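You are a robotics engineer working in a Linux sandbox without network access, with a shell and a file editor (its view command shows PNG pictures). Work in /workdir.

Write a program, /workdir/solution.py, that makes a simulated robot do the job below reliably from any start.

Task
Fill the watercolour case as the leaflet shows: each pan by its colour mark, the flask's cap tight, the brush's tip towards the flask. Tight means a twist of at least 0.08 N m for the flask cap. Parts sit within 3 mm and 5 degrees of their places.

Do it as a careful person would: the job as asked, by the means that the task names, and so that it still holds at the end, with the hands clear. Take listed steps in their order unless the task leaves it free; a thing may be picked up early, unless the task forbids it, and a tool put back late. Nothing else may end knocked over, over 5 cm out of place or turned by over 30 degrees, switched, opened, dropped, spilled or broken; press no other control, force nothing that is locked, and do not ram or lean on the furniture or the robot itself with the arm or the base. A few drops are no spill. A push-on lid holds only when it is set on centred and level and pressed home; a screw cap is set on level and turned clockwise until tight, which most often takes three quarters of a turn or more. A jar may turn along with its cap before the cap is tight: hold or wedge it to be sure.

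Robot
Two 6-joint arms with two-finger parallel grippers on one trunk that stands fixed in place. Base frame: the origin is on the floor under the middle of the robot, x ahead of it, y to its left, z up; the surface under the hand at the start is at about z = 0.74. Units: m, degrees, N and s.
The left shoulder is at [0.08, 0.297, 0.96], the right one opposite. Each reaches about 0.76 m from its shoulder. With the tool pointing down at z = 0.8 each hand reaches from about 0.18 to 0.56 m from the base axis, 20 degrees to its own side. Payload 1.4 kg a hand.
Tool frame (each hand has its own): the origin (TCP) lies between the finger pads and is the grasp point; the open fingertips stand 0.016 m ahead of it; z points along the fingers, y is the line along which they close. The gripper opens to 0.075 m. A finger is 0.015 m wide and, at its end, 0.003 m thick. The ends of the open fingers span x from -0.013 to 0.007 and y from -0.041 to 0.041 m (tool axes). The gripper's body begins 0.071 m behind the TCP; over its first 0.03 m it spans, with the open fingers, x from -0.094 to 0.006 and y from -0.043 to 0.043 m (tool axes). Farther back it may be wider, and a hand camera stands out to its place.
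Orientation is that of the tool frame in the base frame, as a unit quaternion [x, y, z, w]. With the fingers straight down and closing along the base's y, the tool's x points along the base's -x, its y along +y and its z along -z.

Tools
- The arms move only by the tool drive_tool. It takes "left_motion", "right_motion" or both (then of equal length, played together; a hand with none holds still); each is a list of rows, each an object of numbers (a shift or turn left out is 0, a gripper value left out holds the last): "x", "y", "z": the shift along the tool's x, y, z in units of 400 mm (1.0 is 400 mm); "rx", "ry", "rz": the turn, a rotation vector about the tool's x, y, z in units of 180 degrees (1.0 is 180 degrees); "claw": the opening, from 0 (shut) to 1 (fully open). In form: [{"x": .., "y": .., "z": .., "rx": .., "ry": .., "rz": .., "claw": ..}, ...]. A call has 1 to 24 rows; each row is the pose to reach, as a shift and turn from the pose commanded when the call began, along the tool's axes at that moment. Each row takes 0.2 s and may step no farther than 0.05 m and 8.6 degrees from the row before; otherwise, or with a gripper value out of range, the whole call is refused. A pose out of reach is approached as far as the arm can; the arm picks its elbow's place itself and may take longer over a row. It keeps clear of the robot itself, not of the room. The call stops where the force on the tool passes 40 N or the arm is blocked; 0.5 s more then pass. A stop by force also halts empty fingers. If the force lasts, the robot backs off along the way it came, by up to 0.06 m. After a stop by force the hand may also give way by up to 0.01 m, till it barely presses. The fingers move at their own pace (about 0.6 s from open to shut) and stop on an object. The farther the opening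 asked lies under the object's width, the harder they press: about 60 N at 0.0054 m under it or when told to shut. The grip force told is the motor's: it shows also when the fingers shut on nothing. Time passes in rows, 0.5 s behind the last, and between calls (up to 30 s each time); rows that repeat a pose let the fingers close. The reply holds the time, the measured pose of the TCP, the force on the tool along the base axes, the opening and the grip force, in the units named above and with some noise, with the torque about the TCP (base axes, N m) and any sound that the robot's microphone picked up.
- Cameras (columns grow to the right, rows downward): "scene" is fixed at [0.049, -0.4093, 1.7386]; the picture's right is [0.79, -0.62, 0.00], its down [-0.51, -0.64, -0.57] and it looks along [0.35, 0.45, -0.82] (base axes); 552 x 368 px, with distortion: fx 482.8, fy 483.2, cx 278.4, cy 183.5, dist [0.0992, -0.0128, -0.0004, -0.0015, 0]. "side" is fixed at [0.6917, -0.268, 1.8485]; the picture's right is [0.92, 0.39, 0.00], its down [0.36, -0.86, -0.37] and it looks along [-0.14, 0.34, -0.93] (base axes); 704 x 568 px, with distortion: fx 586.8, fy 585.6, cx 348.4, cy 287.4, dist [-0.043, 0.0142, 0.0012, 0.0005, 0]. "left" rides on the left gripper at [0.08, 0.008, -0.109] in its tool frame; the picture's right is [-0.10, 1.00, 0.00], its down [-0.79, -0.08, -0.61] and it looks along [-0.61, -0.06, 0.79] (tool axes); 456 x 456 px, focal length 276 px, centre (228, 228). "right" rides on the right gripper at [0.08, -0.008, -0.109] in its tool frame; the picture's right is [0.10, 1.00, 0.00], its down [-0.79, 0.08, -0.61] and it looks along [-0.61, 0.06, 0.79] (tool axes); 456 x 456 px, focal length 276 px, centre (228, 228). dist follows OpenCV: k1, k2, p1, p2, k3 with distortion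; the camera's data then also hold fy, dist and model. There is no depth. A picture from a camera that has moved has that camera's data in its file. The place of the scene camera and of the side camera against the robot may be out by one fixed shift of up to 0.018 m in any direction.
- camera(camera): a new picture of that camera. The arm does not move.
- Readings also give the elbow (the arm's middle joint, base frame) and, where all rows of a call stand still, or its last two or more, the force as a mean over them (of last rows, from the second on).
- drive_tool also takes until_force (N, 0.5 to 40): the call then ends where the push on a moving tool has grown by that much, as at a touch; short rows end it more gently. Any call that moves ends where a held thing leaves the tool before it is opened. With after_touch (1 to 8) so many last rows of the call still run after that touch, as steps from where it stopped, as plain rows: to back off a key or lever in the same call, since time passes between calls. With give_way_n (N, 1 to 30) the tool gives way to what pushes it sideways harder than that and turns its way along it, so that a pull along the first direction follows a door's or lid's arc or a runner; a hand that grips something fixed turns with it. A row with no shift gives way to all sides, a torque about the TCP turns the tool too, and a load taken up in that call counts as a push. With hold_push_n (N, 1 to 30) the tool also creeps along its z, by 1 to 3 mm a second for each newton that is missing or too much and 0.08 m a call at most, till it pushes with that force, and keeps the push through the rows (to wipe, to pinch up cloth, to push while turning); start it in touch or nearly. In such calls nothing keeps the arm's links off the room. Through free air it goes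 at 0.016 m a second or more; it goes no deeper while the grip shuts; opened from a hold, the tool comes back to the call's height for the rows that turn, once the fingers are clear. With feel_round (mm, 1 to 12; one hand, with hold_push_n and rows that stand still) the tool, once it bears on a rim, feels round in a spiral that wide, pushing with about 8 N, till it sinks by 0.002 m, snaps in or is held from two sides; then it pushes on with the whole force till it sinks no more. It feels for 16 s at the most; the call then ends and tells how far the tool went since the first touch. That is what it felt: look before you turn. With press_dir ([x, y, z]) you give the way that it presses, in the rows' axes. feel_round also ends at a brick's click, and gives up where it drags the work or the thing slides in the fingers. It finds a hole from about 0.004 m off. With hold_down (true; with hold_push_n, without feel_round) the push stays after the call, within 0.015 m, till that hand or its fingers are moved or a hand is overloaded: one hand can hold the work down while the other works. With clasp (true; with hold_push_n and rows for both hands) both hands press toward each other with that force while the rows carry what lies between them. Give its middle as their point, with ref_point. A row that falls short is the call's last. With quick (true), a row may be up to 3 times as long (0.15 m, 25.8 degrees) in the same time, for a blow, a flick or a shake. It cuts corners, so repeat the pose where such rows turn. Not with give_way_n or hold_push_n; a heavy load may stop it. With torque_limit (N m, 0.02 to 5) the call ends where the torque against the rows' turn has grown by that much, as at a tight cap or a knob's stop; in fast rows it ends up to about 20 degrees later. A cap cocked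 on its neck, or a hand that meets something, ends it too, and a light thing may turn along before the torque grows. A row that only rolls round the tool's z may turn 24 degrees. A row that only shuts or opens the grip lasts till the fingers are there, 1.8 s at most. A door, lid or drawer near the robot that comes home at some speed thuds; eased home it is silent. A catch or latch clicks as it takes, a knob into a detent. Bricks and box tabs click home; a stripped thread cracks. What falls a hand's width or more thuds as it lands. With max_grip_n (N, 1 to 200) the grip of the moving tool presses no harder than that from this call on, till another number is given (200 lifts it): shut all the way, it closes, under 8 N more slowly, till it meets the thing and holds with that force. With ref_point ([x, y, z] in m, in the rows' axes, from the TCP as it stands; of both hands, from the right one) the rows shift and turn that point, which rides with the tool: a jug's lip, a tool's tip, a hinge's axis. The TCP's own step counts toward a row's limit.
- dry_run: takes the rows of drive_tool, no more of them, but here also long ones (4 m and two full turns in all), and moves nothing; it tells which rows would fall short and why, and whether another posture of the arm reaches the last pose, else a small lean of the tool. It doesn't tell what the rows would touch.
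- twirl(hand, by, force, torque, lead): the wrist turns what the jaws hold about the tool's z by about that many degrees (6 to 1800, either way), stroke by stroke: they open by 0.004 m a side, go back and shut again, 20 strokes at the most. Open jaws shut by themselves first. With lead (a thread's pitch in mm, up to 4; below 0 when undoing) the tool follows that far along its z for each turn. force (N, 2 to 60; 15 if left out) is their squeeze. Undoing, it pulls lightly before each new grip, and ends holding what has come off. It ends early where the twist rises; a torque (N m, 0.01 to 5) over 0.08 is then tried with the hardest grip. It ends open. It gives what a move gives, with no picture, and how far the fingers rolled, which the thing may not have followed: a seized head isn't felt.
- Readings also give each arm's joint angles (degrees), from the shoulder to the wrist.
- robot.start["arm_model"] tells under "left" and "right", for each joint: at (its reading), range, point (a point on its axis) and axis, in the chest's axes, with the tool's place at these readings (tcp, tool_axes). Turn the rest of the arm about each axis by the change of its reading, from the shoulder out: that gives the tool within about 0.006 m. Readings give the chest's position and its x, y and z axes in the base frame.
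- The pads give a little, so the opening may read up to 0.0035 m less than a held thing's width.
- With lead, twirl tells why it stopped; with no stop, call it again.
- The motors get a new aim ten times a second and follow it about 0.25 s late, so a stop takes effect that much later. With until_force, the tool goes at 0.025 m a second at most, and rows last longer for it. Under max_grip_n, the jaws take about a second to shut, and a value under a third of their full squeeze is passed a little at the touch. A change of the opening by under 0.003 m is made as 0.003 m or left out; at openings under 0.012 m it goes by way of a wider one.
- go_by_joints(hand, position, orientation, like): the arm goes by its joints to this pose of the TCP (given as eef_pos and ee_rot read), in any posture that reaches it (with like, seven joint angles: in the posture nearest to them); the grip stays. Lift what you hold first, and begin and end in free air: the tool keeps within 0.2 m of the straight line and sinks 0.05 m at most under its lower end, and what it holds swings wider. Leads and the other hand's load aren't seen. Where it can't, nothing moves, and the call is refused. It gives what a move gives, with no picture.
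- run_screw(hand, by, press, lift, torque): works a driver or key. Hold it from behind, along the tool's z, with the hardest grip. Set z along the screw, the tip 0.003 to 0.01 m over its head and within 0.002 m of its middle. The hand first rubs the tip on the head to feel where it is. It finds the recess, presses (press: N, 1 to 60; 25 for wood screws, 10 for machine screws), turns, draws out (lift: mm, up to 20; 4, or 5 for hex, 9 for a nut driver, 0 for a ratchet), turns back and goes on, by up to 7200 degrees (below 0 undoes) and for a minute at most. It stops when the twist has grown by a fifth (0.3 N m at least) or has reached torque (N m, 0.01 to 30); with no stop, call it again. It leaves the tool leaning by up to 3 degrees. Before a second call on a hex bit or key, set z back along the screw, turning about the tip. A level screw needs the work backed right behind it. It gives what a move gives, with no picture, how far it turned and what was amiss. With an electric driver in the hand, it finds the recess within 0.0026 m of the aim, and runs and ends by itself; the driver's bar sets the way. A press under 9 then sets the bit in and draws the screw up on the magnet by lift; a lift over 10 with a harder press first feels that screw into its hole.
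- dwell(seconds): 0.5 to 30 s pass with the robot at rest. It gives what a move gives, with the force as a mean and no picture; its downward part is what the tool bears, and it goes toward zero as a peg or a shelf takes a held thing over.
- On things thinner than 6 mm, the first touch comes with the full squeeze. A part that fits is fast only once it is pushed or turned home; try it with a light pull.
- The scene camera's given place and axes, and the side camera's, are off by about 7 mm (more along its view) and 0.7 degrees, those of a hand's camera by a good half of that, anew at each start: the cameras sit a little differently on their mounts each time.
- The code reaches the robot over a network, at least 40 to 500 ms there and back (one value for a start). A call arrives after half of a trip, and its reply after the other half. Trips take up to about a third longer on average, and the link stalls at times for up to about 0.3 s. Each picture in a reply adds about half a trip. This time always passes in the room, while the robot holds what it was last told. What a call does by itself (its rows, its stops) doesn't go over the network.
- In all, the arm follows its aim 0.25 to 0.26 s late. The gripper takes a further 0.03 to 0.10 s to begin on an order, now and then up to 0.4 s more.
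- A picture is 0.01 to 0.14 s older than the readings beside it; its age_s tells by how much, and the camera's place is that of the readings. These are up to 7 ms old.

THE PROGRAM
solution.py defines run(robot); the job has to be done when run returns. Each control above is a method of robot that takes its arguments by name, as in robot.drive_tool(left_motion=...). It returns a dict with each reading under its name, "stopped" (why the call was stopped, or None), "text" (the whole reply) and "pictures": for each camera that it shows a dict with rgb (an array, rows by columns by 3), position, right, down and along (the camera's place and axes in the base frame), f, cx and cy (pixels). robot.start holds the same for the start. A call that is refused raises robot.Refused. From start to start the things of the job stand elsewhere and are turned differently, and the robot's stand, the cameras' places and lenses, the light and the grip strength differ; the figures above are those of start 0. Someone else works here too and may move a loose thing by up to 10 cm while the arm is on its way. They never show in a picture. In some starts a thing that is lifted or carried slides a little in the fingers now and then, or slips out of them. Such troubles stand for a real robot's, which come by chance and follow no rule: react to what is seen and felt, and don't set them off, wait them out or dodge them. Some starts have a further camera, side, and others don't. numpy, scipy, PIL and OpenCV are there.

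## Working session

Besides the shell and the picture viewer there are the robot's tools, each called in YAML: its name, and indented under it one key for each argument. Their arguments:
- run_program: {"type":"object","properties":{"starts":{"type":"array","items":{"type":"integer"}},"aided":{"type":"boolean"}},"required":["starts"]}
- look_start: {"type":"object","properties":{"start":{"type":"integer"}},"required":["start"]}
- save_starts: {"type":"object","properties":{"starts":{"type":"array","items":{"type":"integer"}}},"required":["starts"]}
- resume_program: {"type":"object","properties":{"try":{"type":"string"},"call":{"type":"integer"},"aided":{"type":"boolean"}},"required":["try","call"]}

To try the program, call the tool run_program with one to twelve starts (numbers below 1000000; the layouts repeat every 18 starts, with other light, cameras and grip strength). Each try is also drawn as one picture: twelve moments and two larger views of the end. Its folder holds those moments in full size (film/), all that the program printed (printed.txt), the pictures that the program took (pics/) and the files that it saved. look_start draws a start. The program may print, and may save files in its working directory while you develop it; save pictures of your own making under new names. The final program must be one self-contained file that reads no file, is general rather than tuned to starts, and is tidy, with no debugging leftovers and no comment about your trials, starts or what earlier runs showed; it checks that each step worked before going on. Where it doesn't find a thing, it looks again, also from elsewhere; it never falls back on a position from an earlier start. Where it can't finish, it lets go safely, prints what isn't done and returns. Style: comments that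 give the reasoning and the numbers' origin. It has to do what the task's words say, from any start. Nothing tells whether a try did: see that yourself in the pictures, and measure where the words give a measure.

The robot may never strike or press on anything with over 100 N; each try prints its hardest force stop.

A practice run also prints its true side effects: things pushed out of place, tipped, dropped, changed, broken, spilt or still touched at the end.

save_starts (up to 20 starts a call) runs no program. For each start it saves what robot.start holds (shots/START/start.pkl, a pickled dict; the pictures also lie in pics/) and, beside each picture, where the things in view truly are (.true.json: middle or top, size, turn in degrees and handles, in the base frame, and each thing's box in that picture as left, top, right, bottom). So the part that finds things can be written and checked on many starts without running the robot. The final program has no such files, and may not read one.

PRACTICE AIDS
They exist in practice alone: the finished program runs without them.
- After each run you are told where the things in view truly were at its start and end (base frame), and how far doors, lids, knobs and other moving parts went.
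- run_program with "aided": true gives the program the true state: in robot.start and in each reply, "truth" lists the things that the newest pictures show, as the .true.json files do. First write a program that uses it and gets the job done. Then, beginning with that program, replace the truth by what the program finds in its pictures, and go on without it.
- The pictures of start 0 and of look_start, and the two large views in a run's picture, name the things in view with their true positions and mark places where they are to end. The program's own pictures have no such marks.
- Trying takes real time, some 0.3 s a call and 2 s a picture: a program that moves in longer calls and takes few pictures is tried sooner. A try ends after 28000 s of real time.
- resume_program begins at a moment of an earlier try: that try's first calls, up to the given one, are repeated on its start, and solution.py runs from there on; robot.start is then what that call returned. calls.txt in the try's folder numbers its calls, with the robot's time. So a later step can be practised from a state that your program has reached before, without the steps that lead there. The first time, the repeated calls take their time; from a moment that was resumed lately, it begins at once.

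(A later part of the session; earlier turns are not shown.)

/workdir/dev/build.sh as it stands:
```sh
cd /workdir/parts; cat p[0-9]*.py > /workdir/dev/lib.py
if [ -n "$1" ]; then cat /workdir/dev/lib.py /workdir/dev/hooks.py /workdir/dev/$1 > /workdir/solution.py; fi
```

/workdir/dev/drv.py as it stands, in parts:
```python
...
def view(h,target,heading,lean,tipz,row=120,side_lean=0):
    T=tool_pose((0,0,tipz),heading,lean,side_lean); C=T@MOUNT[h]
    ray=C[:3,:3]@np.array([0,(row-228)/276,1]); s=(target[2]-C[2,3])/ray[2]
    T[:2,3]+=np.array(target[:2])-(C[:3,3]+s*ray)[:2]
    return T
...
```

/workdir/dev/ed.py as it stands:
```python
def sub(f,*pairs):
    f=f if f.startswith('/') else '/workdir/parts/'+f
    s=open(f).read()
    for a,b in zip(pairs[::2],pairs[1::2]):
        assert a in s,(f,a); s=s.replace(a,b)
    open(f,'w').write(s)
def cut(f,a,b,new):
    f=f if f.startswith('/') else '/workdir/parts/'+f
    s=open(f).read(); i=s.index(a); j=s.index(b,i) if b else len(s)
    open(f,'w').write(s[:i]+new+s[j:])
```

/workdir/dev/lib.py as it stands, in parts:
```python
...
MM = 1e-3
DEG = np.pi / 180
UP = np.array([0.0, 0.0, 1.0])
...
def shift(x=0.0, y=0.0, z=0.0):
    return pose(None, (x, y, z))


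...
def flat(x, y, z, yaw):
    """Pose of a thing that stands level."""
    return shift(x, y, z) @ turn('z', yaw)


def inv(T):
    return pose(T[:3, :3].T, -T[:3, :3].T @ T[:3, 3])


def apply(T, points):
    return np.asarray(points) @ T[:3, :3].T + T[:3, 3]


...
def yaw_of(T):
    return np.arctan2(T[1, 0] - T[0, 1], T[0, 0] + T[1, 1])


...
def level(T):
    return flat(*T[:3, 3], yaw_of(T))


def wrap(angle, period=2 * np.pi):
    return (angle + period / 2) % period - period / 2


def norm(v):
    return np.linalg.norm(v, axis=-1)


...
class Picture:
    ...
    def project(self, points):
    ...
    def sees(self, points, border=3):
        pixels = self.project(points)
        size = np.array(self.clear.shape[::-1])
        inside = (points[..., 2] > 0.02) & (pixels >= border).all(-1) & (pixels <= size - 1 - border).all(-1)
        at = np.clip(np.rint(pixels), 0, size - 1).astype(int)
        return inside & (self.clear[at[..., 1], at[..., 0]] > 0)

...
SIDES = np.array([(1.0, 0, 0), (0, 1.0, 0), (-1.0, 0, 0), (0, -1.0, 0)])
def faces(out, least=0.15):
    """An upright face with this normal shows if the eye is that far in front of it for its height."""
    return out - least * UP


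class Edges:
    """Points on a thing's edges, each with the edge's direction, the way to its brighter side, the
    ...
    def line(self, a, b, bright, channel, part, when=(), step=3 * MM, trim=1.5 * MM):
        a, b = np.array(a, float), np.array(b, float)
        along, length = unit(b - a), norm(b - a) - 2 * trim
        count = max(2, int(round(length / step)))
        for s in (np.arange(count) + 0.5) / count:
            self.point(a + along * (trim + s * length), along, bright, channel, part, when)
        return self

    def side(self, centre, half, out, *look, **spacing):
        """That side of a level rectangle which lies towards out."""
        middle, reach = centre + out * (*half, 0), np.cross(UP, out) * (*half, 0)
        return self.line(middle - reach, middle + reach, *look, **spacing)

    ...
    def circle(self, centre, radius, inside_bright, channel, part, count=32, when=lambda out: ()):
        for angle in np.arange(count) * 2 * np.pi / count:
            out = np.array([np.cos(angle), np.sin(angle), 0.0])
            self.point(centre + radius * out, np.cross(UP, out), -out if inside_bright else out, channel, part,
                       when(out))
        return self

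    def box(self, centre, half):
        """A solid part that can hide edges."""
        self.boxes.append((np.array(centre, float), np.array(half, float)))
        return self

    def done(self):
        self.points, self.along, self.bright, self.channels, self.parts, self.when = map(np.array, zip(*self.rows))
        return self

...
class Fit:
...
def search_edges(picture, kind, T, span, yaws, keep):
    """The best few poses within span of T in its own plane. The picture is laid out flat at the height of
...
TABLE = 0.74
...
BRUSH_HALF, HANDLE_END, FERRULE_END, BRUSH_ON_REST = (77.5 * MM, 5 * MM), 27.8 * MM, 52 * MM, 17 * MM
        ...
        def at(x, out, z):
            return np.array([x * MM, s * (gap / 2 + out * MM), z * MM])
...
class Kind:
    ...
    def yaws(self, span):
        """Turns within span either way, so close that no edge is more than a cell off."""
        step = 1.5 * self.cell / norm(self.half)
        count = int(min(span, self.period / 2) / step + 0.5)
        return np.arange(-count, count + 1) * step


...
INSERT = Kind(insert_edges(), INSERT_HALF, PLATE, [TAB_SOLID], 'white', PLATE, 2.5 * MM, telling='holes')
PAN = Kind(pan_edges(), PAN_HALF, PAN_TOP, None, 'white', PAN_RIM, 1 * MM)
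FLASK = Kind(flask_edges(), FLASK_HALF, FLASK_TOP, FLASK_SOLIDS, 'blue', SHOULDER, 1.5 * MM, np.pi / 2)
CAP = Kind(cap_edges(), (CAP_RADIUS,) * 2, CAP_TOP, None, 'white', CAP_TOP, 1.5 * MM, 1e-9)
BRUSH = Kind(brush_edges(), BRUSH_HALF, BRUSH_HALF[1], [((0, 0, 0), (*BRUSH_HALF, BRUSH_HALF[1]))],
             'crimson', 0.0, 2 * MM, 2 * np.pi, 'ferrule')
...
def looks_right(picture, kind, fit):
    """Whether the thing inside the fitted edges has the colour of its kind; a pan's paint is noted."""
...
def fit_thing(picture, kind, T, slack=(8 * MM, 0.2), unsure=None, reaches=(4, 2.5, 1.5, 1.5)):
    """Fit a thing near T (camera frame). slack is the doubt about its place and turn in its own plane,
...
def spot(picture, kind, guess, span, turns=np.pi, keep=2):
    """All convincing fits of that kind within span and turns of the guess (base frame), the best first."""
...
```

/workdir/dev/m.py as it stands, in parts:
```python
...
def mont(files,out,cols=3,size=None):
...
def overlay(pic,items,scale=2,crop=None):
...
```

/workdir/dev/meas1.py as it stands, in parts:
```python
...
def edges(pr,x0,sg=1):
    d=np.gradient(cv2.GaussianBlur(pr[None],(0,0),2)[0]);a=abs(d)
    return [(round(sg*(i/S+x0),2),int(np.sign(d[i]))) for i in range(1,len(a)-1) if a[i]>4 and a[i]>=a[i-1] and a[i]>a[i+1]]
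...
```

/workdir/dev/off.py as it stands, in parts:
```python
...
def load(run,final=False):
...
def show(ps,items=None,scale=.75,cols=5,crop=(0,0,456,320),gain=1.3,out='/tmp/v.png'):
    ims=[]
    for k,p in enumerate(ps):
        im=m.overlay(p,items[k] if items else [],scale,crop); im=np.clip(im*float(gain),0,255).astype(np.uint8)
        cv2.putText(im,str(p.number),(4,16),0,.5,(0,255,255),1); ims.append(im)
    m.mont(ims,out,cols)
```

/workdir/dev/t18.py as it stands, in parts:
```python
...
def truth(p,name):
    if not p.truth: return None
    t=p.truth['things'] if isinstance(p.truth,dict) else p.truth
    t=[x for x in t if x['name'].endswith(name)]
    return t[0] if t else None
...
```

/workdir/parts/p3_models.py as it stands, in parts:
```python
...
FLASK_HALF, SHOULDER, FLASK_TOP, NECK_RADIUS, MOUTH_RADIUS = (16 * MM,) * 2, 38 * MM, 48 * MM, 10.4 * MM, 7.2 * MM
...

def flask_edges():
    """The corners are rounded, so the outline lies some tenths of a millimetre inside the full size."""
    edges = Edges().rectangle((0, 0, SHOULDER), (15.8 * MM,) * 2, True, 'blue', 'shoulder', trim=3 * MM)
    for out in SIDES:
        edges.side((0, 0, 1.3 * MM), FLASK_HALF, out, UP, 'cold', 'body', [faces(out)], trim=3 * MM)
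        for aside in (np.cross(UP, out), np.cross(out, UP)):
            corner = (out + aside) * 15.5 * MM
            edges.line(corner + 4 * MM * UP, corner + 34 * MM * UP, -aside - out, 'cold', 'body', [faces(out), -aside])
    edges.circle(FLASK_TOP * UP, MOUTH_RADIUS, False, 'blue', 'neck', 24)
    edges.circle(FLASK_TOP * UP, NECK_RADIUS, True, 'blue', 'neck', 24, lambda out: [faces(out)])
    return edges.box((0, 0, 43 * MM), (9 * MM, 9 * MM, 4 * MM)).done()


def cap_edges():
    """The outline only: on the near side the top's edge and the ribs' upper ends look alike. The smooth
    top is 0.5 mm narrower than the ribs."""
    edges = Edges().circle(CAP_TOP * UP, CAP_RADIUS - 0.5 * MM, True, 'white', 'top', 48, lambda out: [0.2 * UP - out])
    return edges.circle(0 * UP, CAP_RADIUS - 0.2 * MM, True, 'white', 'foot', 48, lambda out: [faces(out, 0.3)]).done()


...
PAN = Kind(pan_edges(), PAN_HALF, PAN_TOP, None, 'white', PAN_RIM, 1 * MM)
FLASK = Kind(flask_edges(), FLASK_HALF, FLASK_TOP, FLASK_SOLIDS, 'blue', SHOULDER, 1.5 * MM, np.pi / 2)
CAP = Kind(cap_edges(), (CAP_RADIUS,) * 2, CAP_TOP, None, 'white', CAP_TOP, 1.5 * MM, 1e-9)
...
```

```bash
cd /workdir; awk '/> achieve flask/{f=1} f' runs/027_start110/printed.txt | cut -c1-170 | grep -v see_base | head -30;  awk '/> achieve yellow/{f=1} f' runs/027_start102/printed.txt | cut -c1-170 | grep -v see_base | head -50
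```

```text
 389 > achieve flask
 389  > install flask
 389   > pick flask 
 393     see p116 flask 20.0m 209.4m = False (656.5,-281.3,0.1,3.6)true(656,-284,0,94,t0)
 393     see p116 flask 130.0m 3141.6m = False (656.5,-281.3,0.1,3.6)true(656,-284,0,94,t0)
 393    > search flask
 395      see p117 flask 160.0m 3141.6m = True (655.8,-280.4,2.8,4.0)true(656,-284,0,94,t0)
 395    < search = True 
 397     see p118 flask 20.0m 209.4m = False (655.8,-280.4,2.8,4.0)true(656,-284,0,94,t0)
 397     see p118 flask 130.0m 3141.6m = False (655.8,-280.4,2.8,4.0)true(656,-284,0,94,t0)
 397    > search flask
 399      see p119 flask 160.0m 3141.6m = True (653.6,-280.7,4.0,3.6)true(656,-284,0,94,t0)
 399    < search = True 
 401     see p120 flask 20.0m 209.4m = False (653.6,-280.7,4.0,3.6)true(656,-284,0,94,t0)
 401     see p120 flask 130.0m 3141.6m = False (653.6,-280.7,4.0,3.6)true(656,-284,0,94,t0)
 401    > search flask
 403      see p121 flask 160.0m 3141.6m = False (653.6,-280.7,4.0,3.6)true(656,-284,0,94,t0)
 403      see_askew p121 flask 120.0m 3141.6m = True (657.2,-280.4,0.0,3.7)t0true(656,-284,0,94,t0)
 403    < search = True 
 405     see p122 flask 20.0m 209.4m = False (657.2,-280.4,0.0,3.7)true(656,-284,0,94,t0)
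 405     see p122 flask 130.0m 3141.6m = False (657.2,-280.4,0.0,3.7)true(656,-284,0,94,t0)
 405    > search flask
 407      see p123 flask 160.0m 3141.6m = True (656.9,-280.5,3.1,3.5)true(656,-284,0,94,t0)
 407    < search = True 
 409     see p124 flask 20.0m 209.4m = False (656.9,-280.5,3.1,3.5)true(656,-284,0,94,t0)
 409     see p124 flask 130.0m 3141.6m = False (656.9,-280.5,3.1,3.5)true(656,-284,0,94,t0)
 409    > search flask
 411      see p125 flask 160.0m 3141.6m = False (656.9,-280.5,3.1,3.5)true(656,-284,0,94,t0)
 411      see_askew p125 flask 120.0m 3141.6m = True (657.5,-280.5,0.0,3.3)t0true(656,-284,0,94,t0)
 411    < search = True 
 162 > achieve yellow
 162  > install yellow
 162   > pick yellow 
 166     see p58 yellow 20.0m 209.4m = True (542.2,-204.1,1.6,-58.7)true(541,-201,0,-59,t0)
 170     settle right (540.5,-205.1,24.9,31.3) = 2.3m [-1.5 -0.4 -1.7]
 171     close_on <yellow right w21 lean10 c1.0 gap20.0> = True 
 172     see_held <yellow right w21 lean10 c1.0 gap20.0> p59 [0. 0. 0.] = True [-0.  -1.3  3.5  4.2 -0.   0. ]
 173   < pick = <yellow right w21 lean10 c1.0 gap20.0> 
 173   > put_in <yellow right w21 lean10 c1.0 gap20.0>
 174     carry <yellow right w21 lean10 c1.0 gap20.0> (382.3,59.3,37.6,-61.4) = True 
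 175     see_held <yellow right w21 lean10 c1.0 gap20.0> p60 = True [ 0.  -4.6  4.8 -3.6  0.  -0. ]
 177     see_held <yellow right w21 lean10 c1.0 gap20.0> p61 = True [-0.  -0.1  0.3  0.5 -0.   0. ]
 177     aim <yellow right w21 lean10 c1.0 gap20.0> (-84.0,43.0,-727.6,0.0) 24.0m = True 
 180     settle right (376.3,54.9,56.8,82.3) = 0.3m [ 0.1 -0.1 -0.3]
 182     tip_in <yellow right w21 lean10 c1.0 gap20.0> (382.5,59.5,11.7,-61.6) 0 = True [ 0.4  0.1 -1.  -0.1  0.1 -0.2]
 185     sits p62 yellow = False fit43/0.63 [ 1.3 -0.4  0.7  0.9  0.2 -0.7] true(378,58,18,-62,t0)
 187     sits p63 yellow = False fit50/0.74 [ 0.5 -1.3  0.9  0.8  0.4 -0.6] true(378,58,18,-62,t0)
 189     sits p64 yellow = False fit47/0.69 [-1.3 -1.1  0.8  0.3  0.3 -0.5] true(378,58,18,-62,t0)
 189   < put_in = False 
 189  < install = False 
 191   view_case right = True (385.5,-36.4,0.0,-61.6)true(384,-33,0,-61,t0)
 191  > install yellow
 191   > pick yellow 
 194     see_askew p66 yellow 15.0m 261.8m = True (377.9,56.0,19.2,-62.1)t1true(378,58,18,-62,t0)
 195     settle left (378.0,56.2,41.7,77.3) = 1.5m [-0.2  1.1 -1. ]
 196     close_on <yellow left w21 lean0 c1.1 gap20.0> = True 
 197     see_held <yellow left w21 lean0 c1.1 gap20.0> p67 [0. 0. 0.] = True [-0.   0.7 -0.9 -1.  -0.  -0. ]
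 198   < pick = <yellow left w21 lean0 c1.1 gap20.0> 
 198   > put_in <yellow left w21 lean0 c1.1 gap20.0>
 199     carry <yellow left w21 lean0 c1.1 gap20.0> (383.4,58.0,36.4,-61.6) = True 
 200     see_held <yellow left w21 lean0 c1.1 gap20.0> p68 = True [-0.1  0.4 -0.9 -0.1 -0.2  0.1]
 200     aim <yellow left w21 lean0 c1.1 gap20.0> (-84.0,43.0,-727.6,0.0) 24.0m = True 
 204     settle left (384.4,62.8,46.4,152.5) = 0.4m [-0.3  0.2  0.1]
 206     tip_in <yellow left w21 lean0 c1.1 gap20.0> (381.7,60.5,12.3,-61.4) 0 = True [ 0.8 -0.4  2.8 -0.3  0.1 -0.1]
 209     sits p69 yellow = True fit68/1.00 [ 0.2  0.1  0.3  0.  -0.   0.2] true(381,61,12,-61,t0)
 209   < put_in = True 
 209  < install = True 
 209 < achieve = True 
 209 CHECKPOINT achieve ('yellow',) t=350.8 cpu=38
 209 > achieve orange
 209  > install orange
 209   > pick orange 
 211     see p70 orange 20.0m 209.4m = True (484.3,365.8,0.8,77.9)true(484,366,0,-102,t0)
 212     settle left (484.3,365.8,23.3,0.0) = 1.4m [-1.3 -0.3 -0.5]
 213     close_on <orange left w21 lean0 c0.8 gap20.0> = True 
 214     see_held <orange left w21 lean0 c0.8 gap20.0> p71 [0. 0. 0.] = True [-0.   0.9  1.1 -0.3  0.1  0.1]
 215   < pick = <orange left w21 lean0 c0.8 gap20.0> 
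 215   > put_in <orange left w21 lean0 c0.8 gap20.0>
 216     carry <orange left w21 lean0 c0.8 gap20.0> (398.9,28.5,36.8,118.9) = True 
 217     see_held <orange left w21 lean0 c0.8 gap20.0> p72 = True [-0.  -1.1 -2.7  0.7  0.1  0.1]
```

```bash
cd /workdir; cat dev/off.py dev/m.py dev/t16.py; ls runs/027_start103 runs/027_start103/pics | head -30
```

```text
from lib import *
import pickle,m,time,glob
np.set_printoptions(linewidth=200,suppress=True,precision=2)
MD=np.repeat((1e3,1/DEG),3)
def load(run,final=False):
    f=glob.glob(f'/workdir/runs/{run}*/log.pkl')[0]
    D=pickle.load(open(f,'rb')); out=[]
    last={e['side']:e['values'] for e in D['pics']}
    for k,e in enumerate(D['pics']):
        c=Calibration(e['side'],e['mount']); c.values=last[e['side']] if final else e['values']; c.values=c.values if len(c.values)==17 else np.r_[c.values[:12],0,0,c.values[12],0,0]; c.fingers=final or e.get('fingers'); c.views=[None]*7 if c.fingers else []; c.gain=e.get('gain',np.ones(3))
        G=e['given']; p=Picture(dict(rgb=e['rgb'],right=G[:3,0],down=G[:3,1],along=G[:3,2],position=G[:3,3],f=276.2,cx=228,cy=228),c)
        p.clear=np.unpackbits(e['clear']).reshape(456,456).copy(); p.gap=e['gap']; p.number=k; p.at=e.get('at'); p.placed=e.get('placed'); p.truth=e.get('truth'); out.append(p)
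    return out,D['extra']
def show(ps,items=None,scale=.75,cols=5,crop=(0,0,456,320),gain=1.3,out='/tmp/v.png'):
    ims=[]
    for k,p in enumerate(ps):
        im=m.overlay(p,items[k] if items else [],scale,crop); im=np.clip(im*float(gain),0,255).astype(np.uint8)
        cv2.putText(im,str(p.number),(4,16),0,.5,(0,255,255),1); ims.append(im)
    m.mont(ims,out,cols)
import cv2,numpy as np,sys
def mont(files,out,cols=3,size=None):
    ims=[cv2.imread(f) if isinstance(f,str) else f for f in files]
    if size: ims=[cv2.resize(i,size,interpolation=cv2.INTER_AREA) for i in ims]
    h=max(i.shape[0] for i in ims); w=max(i.shape[1] for i in ims)
    rows=(len(ims)+cols-1)//cols
    M=np.zeros((rows*h,cols*w,3),np.uint8)
    for k,i in enumerate(ims):
        r,c=divmod(k,cols); M[r*h:r*h+i.shape[0],c*w:c*w+i.shape[1]]=i
    cv2.imwrite(out,M)
def logmont(path,out='/tmp/v.png',sel=None,cols=4,scale=1.0):
    import pickle
    L=pickle.load(open(path,'rb')); ims=[]
    for k,e in enumerate(L):
        if sel is not None and k not in sel: continue
        t,c,r=e[:3]
        im=r['pictures'][c]['rgb'][...,::-1].copy()
        s=scale*456/im.shape[1]
        im=cv2.resize(im,None,fx=s,fy=s,interpolation=cv2.INTER_CUBIC if s>1 else cv2.INTER_AREA)
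        cv2.putText(im,f'{k} {t}',(4,16),0,.5,(0,255,255),1); ims.append(im)
    mont(ims,out,cols)
def overlay(pic,items,scale=2,crop=None):
    import lib
    im=np.clip(pic.rgb,0,255).astype(np.uint8)[...,::-1].copy()
    im[pic.clear==0]=(im[pic.clear==0]*.6+np.array([40,0,40])).astype(np.uint8)
    im=cv2.resize(im,None,fx=scale,fy=scale,interpolation=cv2.INTER_CUBIC)
    for model,T,col in items:
        e=model; idx,px,n=lib.edge_pixels(pic,T,e)
        for u in px: cv2.circle(im,tuple(np.rint(((u+.5)*scale-.5)*8).astype(int)),6,col,-1,cv2.LINE_AA,3)
    if crop is not None:
        x0,y0,x1,y1=[int(v*scale) for v in crop]; im=im[max(y0,0):y1,max(x0,0):x1]
    return im
def lm(path,out='/tmp/v.png',sel=None,cols=4,scale=1.0,gain=1.0,crop=None):
    import pickle
    L=pickle.load(open(path,'rb')); ims=[]
    for k,e in enumerate(L):
        if sel is not None and k not in sel: continue
        im=np.clip(e['pic']['rgb'][...,::-1]*float(gain),0,255).astype(np.uint8)
        s=scale*456/im.shape[1]
        if crop: im=im[crop[1]:crop[3],crop[0]:crop[2]]
        im=cv2.resize(im,None,fx=s,fy=s,interpolation=cv2.INTER_CUBIC if s>1 else cv2.INTER_AREA)
        cv2.putText(im,f"{k} {e['tag']}",(4,16),0,.5,(0,255,255),1); ims.append(im)
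    mont(ims,out,cols)
from off import *
import t14,sys
def job_for(p):
    import lib
    H=lib.Hand; lib.Hand=lambda r,side: t14.FH(side); j=Job(None); lib.Hand=H
    j.at=dict(p.at); j.placed=set(p.placed); return j
if __name__=='__main__':
  ps,_=load('019'); qs,_=load('018')
  sel=[(qs[3],'red'),(ps[4],'yellow'),(ps[13],'orange'),(ps[17],'red'),(ps[22],'purple'),(ps[33],'blue'),(ps[38],'green'),(ps[43],'brown')]
  ims=[]
  for p,n in sel:
    j=job_for(p); j.see_base(p,j.places[n]); T=inv(p.T)@j.at['case']@j.places[n]
    u=p.project(T[:3,3]+0); x,y=int(u[0]),int(u[1])-10
    ims.append(m.overlay(p,[(PAN.edges,T,(0,255,0))],3,(x-50,y-45,x+50,y+45)))
  m.mont(ims,'/tmp/v.png',4)
runs/027_start103:
calls.txt
film
film.png
log.pkl
pics
printed.txt
solution.py
states.pkl

runs/027_start103/pics:
000_left.json
000_left.png
000_right.json
000_right.png
000_scene.json
000_scene.png
000_side.json
000_side.png
002_left.json
002_left.png
004_right.json
004_right.png
008_right.json
008_right.png
011_right.json
011_right.png
013_right.json
013_right.png
015_right.json
```

```bash
cd /workdir/dev; python3 - <<'E'
from off import *
ps,_=load('027_start110'); qs,_=load('027_start103'); rs,_=load('027_start101')
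sel=[ps[116],ps[118],qs[93],qs[102],rs[85],rs[86]]
items=[[(FLASK.edges,inv(p.T)@p.at['flask'],(0,255,0))] for p in sel]
show(sel,items,scale=2,cols=3,crop=(120,60,340,300),gain=1.0)
for p in sel:
    fs=[fit_thing(p,FLASK,T,reaches=(2.5,1.5,1.5)) for T in search_edges(p,FLASK,inv(p.T)@level(p.at['flask']),0.02,FLASK.yaws(12*DEG),3)]
    print(p.number,[(f.count,round(f.share,2),round(f.whole,2),looks_right(p,FLASK,f),getattr(f,'colour',None),{k:tuple(map(int,v)) for k,v in f.parts.items()}) for f in fs[:1]])
E
```

```text
116 [(25, 0.28, np.float64(0.28), np.True_, array([ 81.8 , 107.97, 125.36], dtype=float32), {np.str_('shoulder'): (10, 29), np.str_('neck'): (8, 34), np.str_('body'): (7, 27)})]
118 [(20, 0.22, np.float64(0.22), np.True_, array([ 81.31, 111.39, 132.49], dtype=float32), {np.str_('shoulder'): (15, 29), np.str_('neck'): (5, 34), np.str_('body'): (0, 27)})]
93 [(26, 0.29, np.float64(0.29), np.True_, array([ 82.58, 110.2 , 128.93], dtype=float32), {np.str_('shoulder'): (10, 29), np.str_('neck'): (7, 34), np.str_('body'): (9, 27)})]
102 [(11, 0.19, np.float64(0.14), np.True_, array([53.89, 74.53, 91.67], dtype=float32), {np.str_('shoulder'): (7, 19), np.str_('neck'): (4, 20), np.str_('body'): (0, 18)})]
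85 [(29, 0.32, np.float64(0.32), np.True_, array([ 68.88,  92.23, 104.54], dtype=float32), {np.str_('shoulder'): (13, 29), np.str_('neck'): (16, 34), np.str_('body'): (0, 27)})]
86 [(7, 0.1, np.float64(0.08), np.True_, array([48.93, 62.75, 70.55], dtype=float32), {np.str_('shoulder'): (3, 18), np.str_('neck'): (4, 28), np.str_('body'): (0, 27)})]
```

View /tmp/v.png

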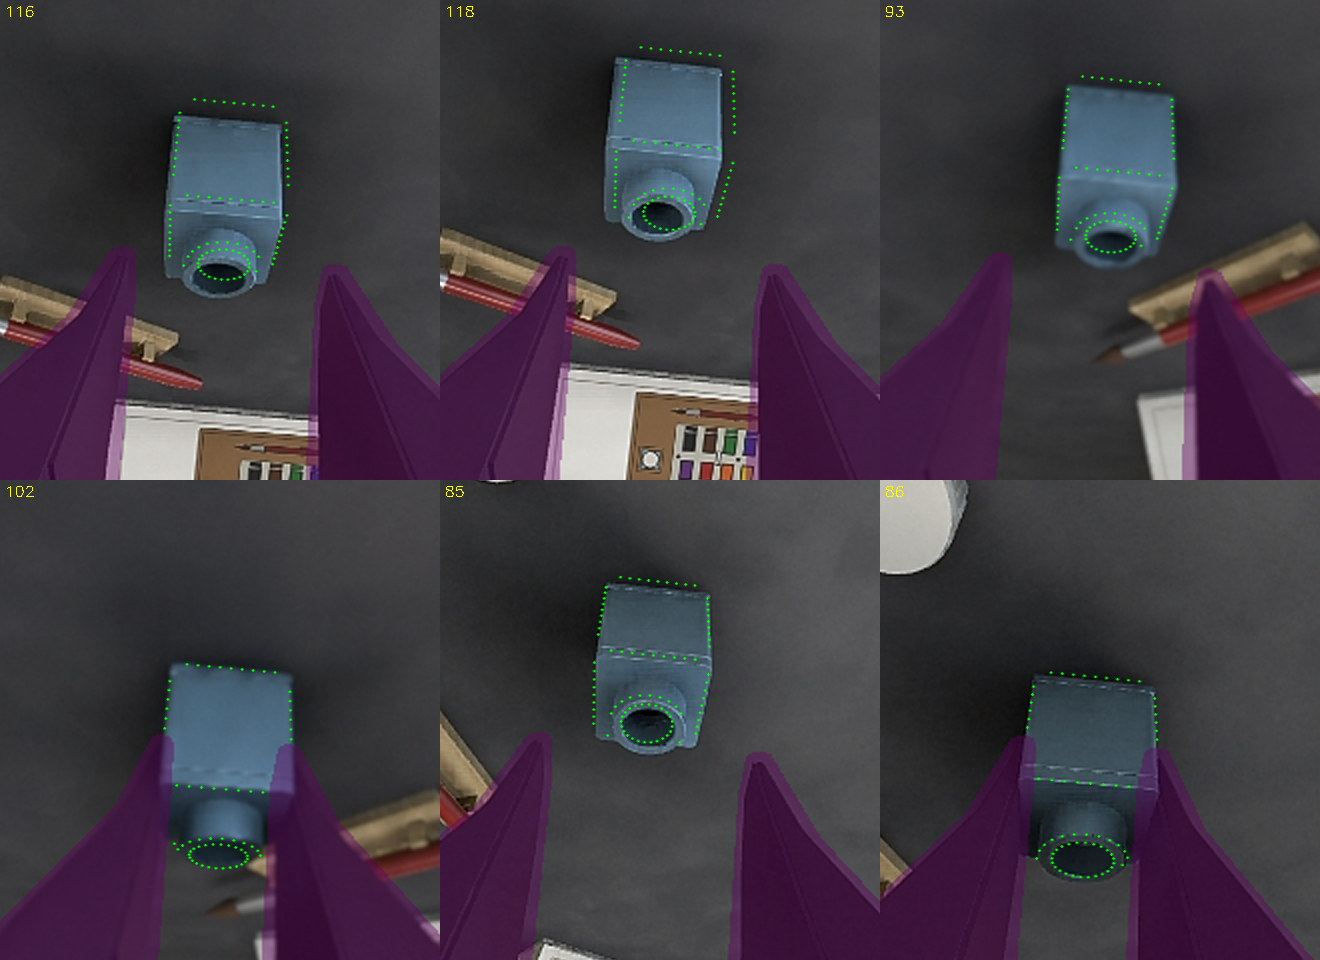

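```bash
cd /workdir/dev; cat > ev.py <<'E'
from off import *
import sys,os
KN={'water flask':FLASK,'paint pan':PAN,'flask cap':CAP,'wash brush':BRUSH,'pan insert':INSERT}
def things(p):
    t=p.truth
    if not t: return []
    return t['things'] if isinstance(t,dict) else t
def cases(kind,runs):
    for r in runs:
        ps,_=load(r)
        for p in ps:
            if not p.calibration.fingers or p.gap<0.03: continue
            for x in things(p):
                if KN.get(x['name']) is not kind: continue
                z=x['foot_top_z'][0]
                if kind is BRUSH:
                    if abs(x['centre'][2]-0.757)>0.002: continue
                    T=flat(*x['centre'][:2],TABLE+BRUSH_ON_REST,x['yaw']*DEG)
                else:
                    if abs(z-TABLE)>0.0015 or x['tilt']>2: continue
                    T=flat(*x['centre'][:2],TABLE,x['yaw']*DEG)
                C=inv(p.T)@T
                if norm(C[:3,3])>0.3: continue
                if p.sees(apply(C,kind.edges.points)).mean()<(0.6 if kind in(BRUSH,INSERT) else 0.95): continue
                if kind is PAN and abs(abs(x['size'][0]-x['size'][1]))>0 : pass
                yield r,p,T,C
def evaluate(kind,runs,step=1,verbose=False):
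    res=[];rng=np.random.default_rng(0);seen=set()
    for r,p,T,C in list(cases(kind,runs))[::step]:
        key=(r,tuple(np.round(C[:3,3]/0.01)),round(yaw_of(T),1))
        if key in seen: continue
        seen.add(key)
        G=T@flat(*rng.normal(0,.003,2),0,rng.normal(0,3*DEG))
        fs=spot(p,kind,G,0.02,12*DEG,3)
        eye=p.T[:3,3]-T[:3,3]; el=np.degrees(np.arcsin(eye[2]/norm(eye)))
        ok=bool(fs) and norm(fs[0].world[:2,3]-T[:2,3])<0.012
        res.append((el,norm(eye),ok,fs[0].share if fs else 0,*( (fs[0].world[:3,3]-T[:3,3])*1e3 if ok else (np.nan,)*3),wrap(yaw_of(fs[0].world)-yaw_of(T),kind.period)/DEG if ok and kind is not CAP else np.nan))
        if verbose and not ok: print('miss',r,p.number,round(el),round(norm(eye),2),bool(fs))
    res=np.array(res,float)
    for lo,hi in((0,40),(40,50),(50,60),(60,70),(70,90)):
        s=res[(res[:,0]>=lo)&(res[:,0]<hi)]
        if len(s): print(f'  el {lo}-{hi} n={len(s)} ok={s[:,2].mean():.2f} share={np.median(s[:,3]):.2f} p10={np.percentile(s[:,3],10):.2f} z={np.nanmean(s[:,6]):.1f}+-{np.nanstd(s[:,6]):.1f} yaw+-{np.nanstd(s[:,7]):.1f}')
RUNS=[os.path.basename(os.path.dirname(f)) for f in sorted(glob.glob('/workdir/runs/02[7-9]*/log.pkl')+glob.glob('/workdir/runs/0[3-9]*/log.pkl'))]
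if __name__=='__main__':
    import warnings; warnings.simplefilter('ignore')
    for n in sys.argv[1:]:
        print(n); evaluate(globals()[n],RUNS,verbose=n!='PAN')
E
python3 -c "
from off import *
ps,_=load('027_start101'); print(ps[85].truth[:3] if isinstance(ps[85].truth,list) else ps[85].truth)"; time python3 ev.py FLASK CAP BRUSH INSERT PAN 2>&1 | cut -c1-120 | awk '/^miss/{printf "%s %s el%s d%s %s; ", substr($2,10),$3,$4,$5,$6; next} {print}'
```

```text
[{'name': 'watercolour case', 'centre': [0.374, -0.016, 0.752], 'size': [0.25, 0.17, 0.024], 'yaw': 178.0, 'tilt': 0, 'foot_top_z': [0.74, 0.764]}, {'name': 'pan insert', 'centre': [0.403, -0.036, 0.763], 'size': [0.16, 0.108, 0.022], 'yaw': 178.0, 'tilt': 0, 'foot_top_z': [0.752, 0.774]}, {'name': 'paint pan', 'centre': [0.457, -0.063, 0.759], 'size': [0.021, 0.032, 0.015], 'yaw': 178.0, 'tilt': 0, 'foot_top_z': [0.752, 0.767]}]
FLASK
101 53 el53 d0.21 False; 103 93 el50 d0.19 False; 103 97 el51 d0.19 False; 103 99 el50 d0.19 False; 103 101 el51 d0.19 False; 103 121 el65 d0.19 False; 103 122 el74 d0.25 False; 103 123 el69 d0.23 False; 110 116 el48 d0.19 False; 110 117 el50 d0.26 False; 110 118 el51 d0.19 False; 110 122 el50 d0.19 False; 110 123 el50 d0.26 False; 110 127 el51 d0.26 False; 110 136 el50 d0.26 False; 110 153 el49 d0.27 False; 110 162 el50 d0.26 False; 110 250 el51 d0.19 False; 110 251 el52 d0.26 True; 110 252 el45 d0.2 False; 110 253 el48 d0.27 False; 110 268 el51 d0.2 False; 110 278 el47 d0.18 False; 110 323 el47 d0.18 False;   el 40-50 n=9 ok=0.00 share=0.00 p10=0.00 z=nan+-nan yaw+-nan
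  el 50-60 n=16 ok=0.25 share=0.00 p10=0.00 z=1.7+-0.9 yaw+-0.5
  el 60-70 n=4 ok=0.50 share=0.45 p10=0.00 z=2.1+-0.2 yaw+-0.2
  el 70-90 n=1 ok=0.00 share=0.00 p10=0.00 z=nan+-nan yaw+-nan
CAP
  el 0-40 n=2 ok=1.00 share=0.99 p10=0.98 z=0.1+-0.4 yaw+-nan
  el 40-50 n=2 ok=1.00 share=0.99 p10=0.98 z=0.2+-0.2 yaw+-nan
  el 50-60 n=2 ok=1.00 share=0.86 p10=0.79 z=0.3+-0.4 yaw+-nan
  el 60-70 n=5 ok=1.00 share=0.90 p10=0.83 z=0.2+-0.3 yaw+-nan
BRUSH
101 73 el34 d0.21 False; 101 85 el38 d0.24 False; 101 86 el29 d0.21 False; 101 97 el40 d0.26 False; 102 139 el65 d0.16 False; 103 97 el31 d0.25 True; 103 99 el31 d0.25 False; 110 116 el27 d0.27 False; 110 118 el29 d0.27 False; 110 120 el29 d0.28 False; 110 122 el28 d0.27 False; 110 124 el26 d0.27 False; 110 129 el28 d0.27 False; 110 142 el27 d0.27 False; 110 146 el27 d0.28 False; 110 152 el27 d0.28 False; 110 155 el29 d0.27 False; 110 185 el29 d0.28 False;   el 0-40 n=20 ok=0.15 share=0.00 p10=0.00 z=-0.1+-0.5 yaw+-2.2
  el 40-50 n=1 ok=1.00 share=0.85 p10=0.85 z=0.1+-0.0 yaw+-0.0
  el 60-70 n=1 ok=0.00 share=0.00 p10=0.00 z=nan+-nan yaw+-nan
INSERT
  el 0-40 n=1 ok=1.00 share=1.00 p10=1.00 z=3.0+-0.0 yaw+-0.0
  el 50-60 n=1 ok=1.00 share=1.00 p10=1.00 z=0.4+-0.0 yaw+-0.0
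  el 60-70 n=1 ok=1.00 share=1.00 p10=1.00 z=0.5+-0.0 yaw+-0.0
PAN
  el 0-40 n=7 ok=1.00 share=1.00 p10=0.96 z=1.0+-1.7 yaw+-0.3
  el 40-50 n=12 ok=1.00 share=0.98 p10=0.92 z=0.9+-0.9 yaw+-0.4
  el 50-60 n=17 ok=1.00 share=0.99 p10=0.92 z=0.2+-1.1 yaw+-0.4
  el 60-70 n=29 ok=1.00 share=1.00 p10=0.97 z=0.3+-0.9 yaw+-0.4
real	0m5.134s
user	0m4.671s
sys	0m0.610s
```

```bash
cd /workdir/dev; python3 - <<'E'
from ed import *
cut('p3_models.py','def flask_edges','def cap_edges','''def flask_edges():
    """The corners are rounded, so the outline lies some tenths of a millimetre inside the full size. The
    side towards the camera is darker than the shoulder only in a steep view."""
    edges = Edges()
    for out in SIDES:
        shoulder = (0, 0, SHOULDER), (15.8 * MM,) * 2, out, -out
        edges.side(*shoulder, 'cold', 'shoulder', [-out], trim=3 * MM)
        edges.side(*shoulder, 'blue', 'shoulder', [out, 0.45 * UP - out], trim=3 * MM)
        edges.side((0, 0, 1.3 * MM), FLASK_HALF, out, UP, 'cold', 'body', [faces(out)], trim=3 * MM)
        for aside in (np.cross(UP, out), np.cross(out, UP)):
            corner = (out + aside) * 15.5 * MM
            edges.line(corner + 4 * MM * UP, corner + 34 * MM * UP, -aside - out, 'cold', 'body', [faces(out), -aside])
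    edges.circle(FLASK_TOP * UP, MOUTH_RADIUS, False, 'blue', 'neck', 24)
    edges.circle(FLASK_TOP * UP, NECK_RADIUS, True, 'blue', 'neck', 24, lambda out: [faces(out), 0.45 * UP - out])
    return edges.box((0, 0, 43 * MM), (9 * MM, 9 * MM, 4 * MM)).done()


''')
sub('p3_models.py',"FLASK_SOLIDS, 'blue'","FLASK_SOLIDS, 'cold'")
E
sh build.sh; python3 ev.py FLASK 2>&1 | cut -c1-120 | awk '/^miss/{printf "%s %s el%s d%s %s; ", substr($2,10),$3,$4,$5,$6; next} {print}'
python3 - <<'E'
from ev import *
sel=[];items=[]
for r,p,T,C in list(cases(FLASK,RUNS))[::1]:
    if (r[-3:],p.number) not in [('101',53),('103',93),('103',121),('103',122),('110',116),('110',117),('110',251),('110',278),('101',85),('102',98)]: continue
    fs=[fit_thing(p,FLASK,inv(p.T)@T@shift(x,y),reaches=(5,2.5,1.5,1.5)) for x in (-.004,0,.004) for y in (-.004,0,.004)]
    f=max(fs,key=lambda f:f.count)
    print(r,p.number,f.count,round(f.share,2),{str(k):tuple(map(int,v)) for k,v in f.parts.items()})
    u=p.project(apply(f.T,(0,0,.024))).astype(int)
    im=m.overlay(p,[(FLASK.edges,f.T,(0,255,0))],2.5,(u[0]-55,u[1]-60,u[0]+55,u[1]+60)); cv2.putText(im,str(p.number),(4,16),0,.5,(0,255,255),1); sel.append(im)
m.mont(sel,'/tmp/v.png',5)
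E
```

```text
FLASK
103 97 el51 d0.19 False; 103 99 el50 d0.19 False; 103 101 el51 d0.19 False; 103 121 el65 d0.19 False; 103 122 el74 d0.25 False; 103 123 el69 d0.23 False; 110 116 el48 d0.19 False; 110 117 el50 d0.26 False; 110 118 el51 d0.19 False; 110 122 el50 d0.19 False; 110 123 el50 d0.26 False; 110 127 el51 d0.26 False; 110 153 el49 d0.27 False; 110 162 el50 d0.26 False; 110 250 el51 d0.19 False; 110 251 el52 d0.26 True; 110 252 el45 d0.2 False; 110 253 el48 d0.27 False; 110 268 el51 d0.2 False; 110 278 el47 d0.18 False; 110 323 el47 d0.18 False;   el 40-50 n=9 ok=0.00 share=0.00 p10=0.00 z=nan+-nan yaw+-nan
  el 50-60 n=15 ok=0.40 share=0.00 p10=0.00 z=1.8+-0.8 yaw+-0.5
  el 60-70 n=4 ok=0.50 share=0.45 p10=0.00 z=2.4+-0.4 yaw+-0.4
  el 70-90 n=1 ok=0.00 share=0.00 p10=0.00 z=nan+-nan yaw+-nan
027_start101 85 64 0.86 {'body': (18, 27), 'shoulder': (20, 20), 'neck': (26, 27)}
027_start102 98 85 0.93 {'body': (26, 27), 'shoulder': (34, 36), 'neck': (25, 28)}
027_start103 93 65 0.89 {'shoulder': (18, 20), 'body': (27, 27), 'neck': (20, 26)}
027_start103 121 28 0.38 {'body': (18, 18), 'shoulder': (5, 27), 'neck': (5, 28)}
027_start103 122 34 0.4 {'body': (18, 18), 'shoulder': (11, 36), 'neck': (5, 32)}
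027_start110 116 70 0.96 {'body': (27, 27), 'shoulder': (18, 20), 'neck': (25, 26)}
027_start110 117 72 0.99 {'body': (27, 27), 'shoulder': (20, 20), 'neck': (25, 26)}
027_start110 251 20 0.27 {'body': (11, 27), 'shoulder': (5, 20), 'neck': (4, 26)}
027_start110 278 65 0.89 {'body': (21, 27), 'shoulder': (20, 20), 'neck': (24, 26)}
```

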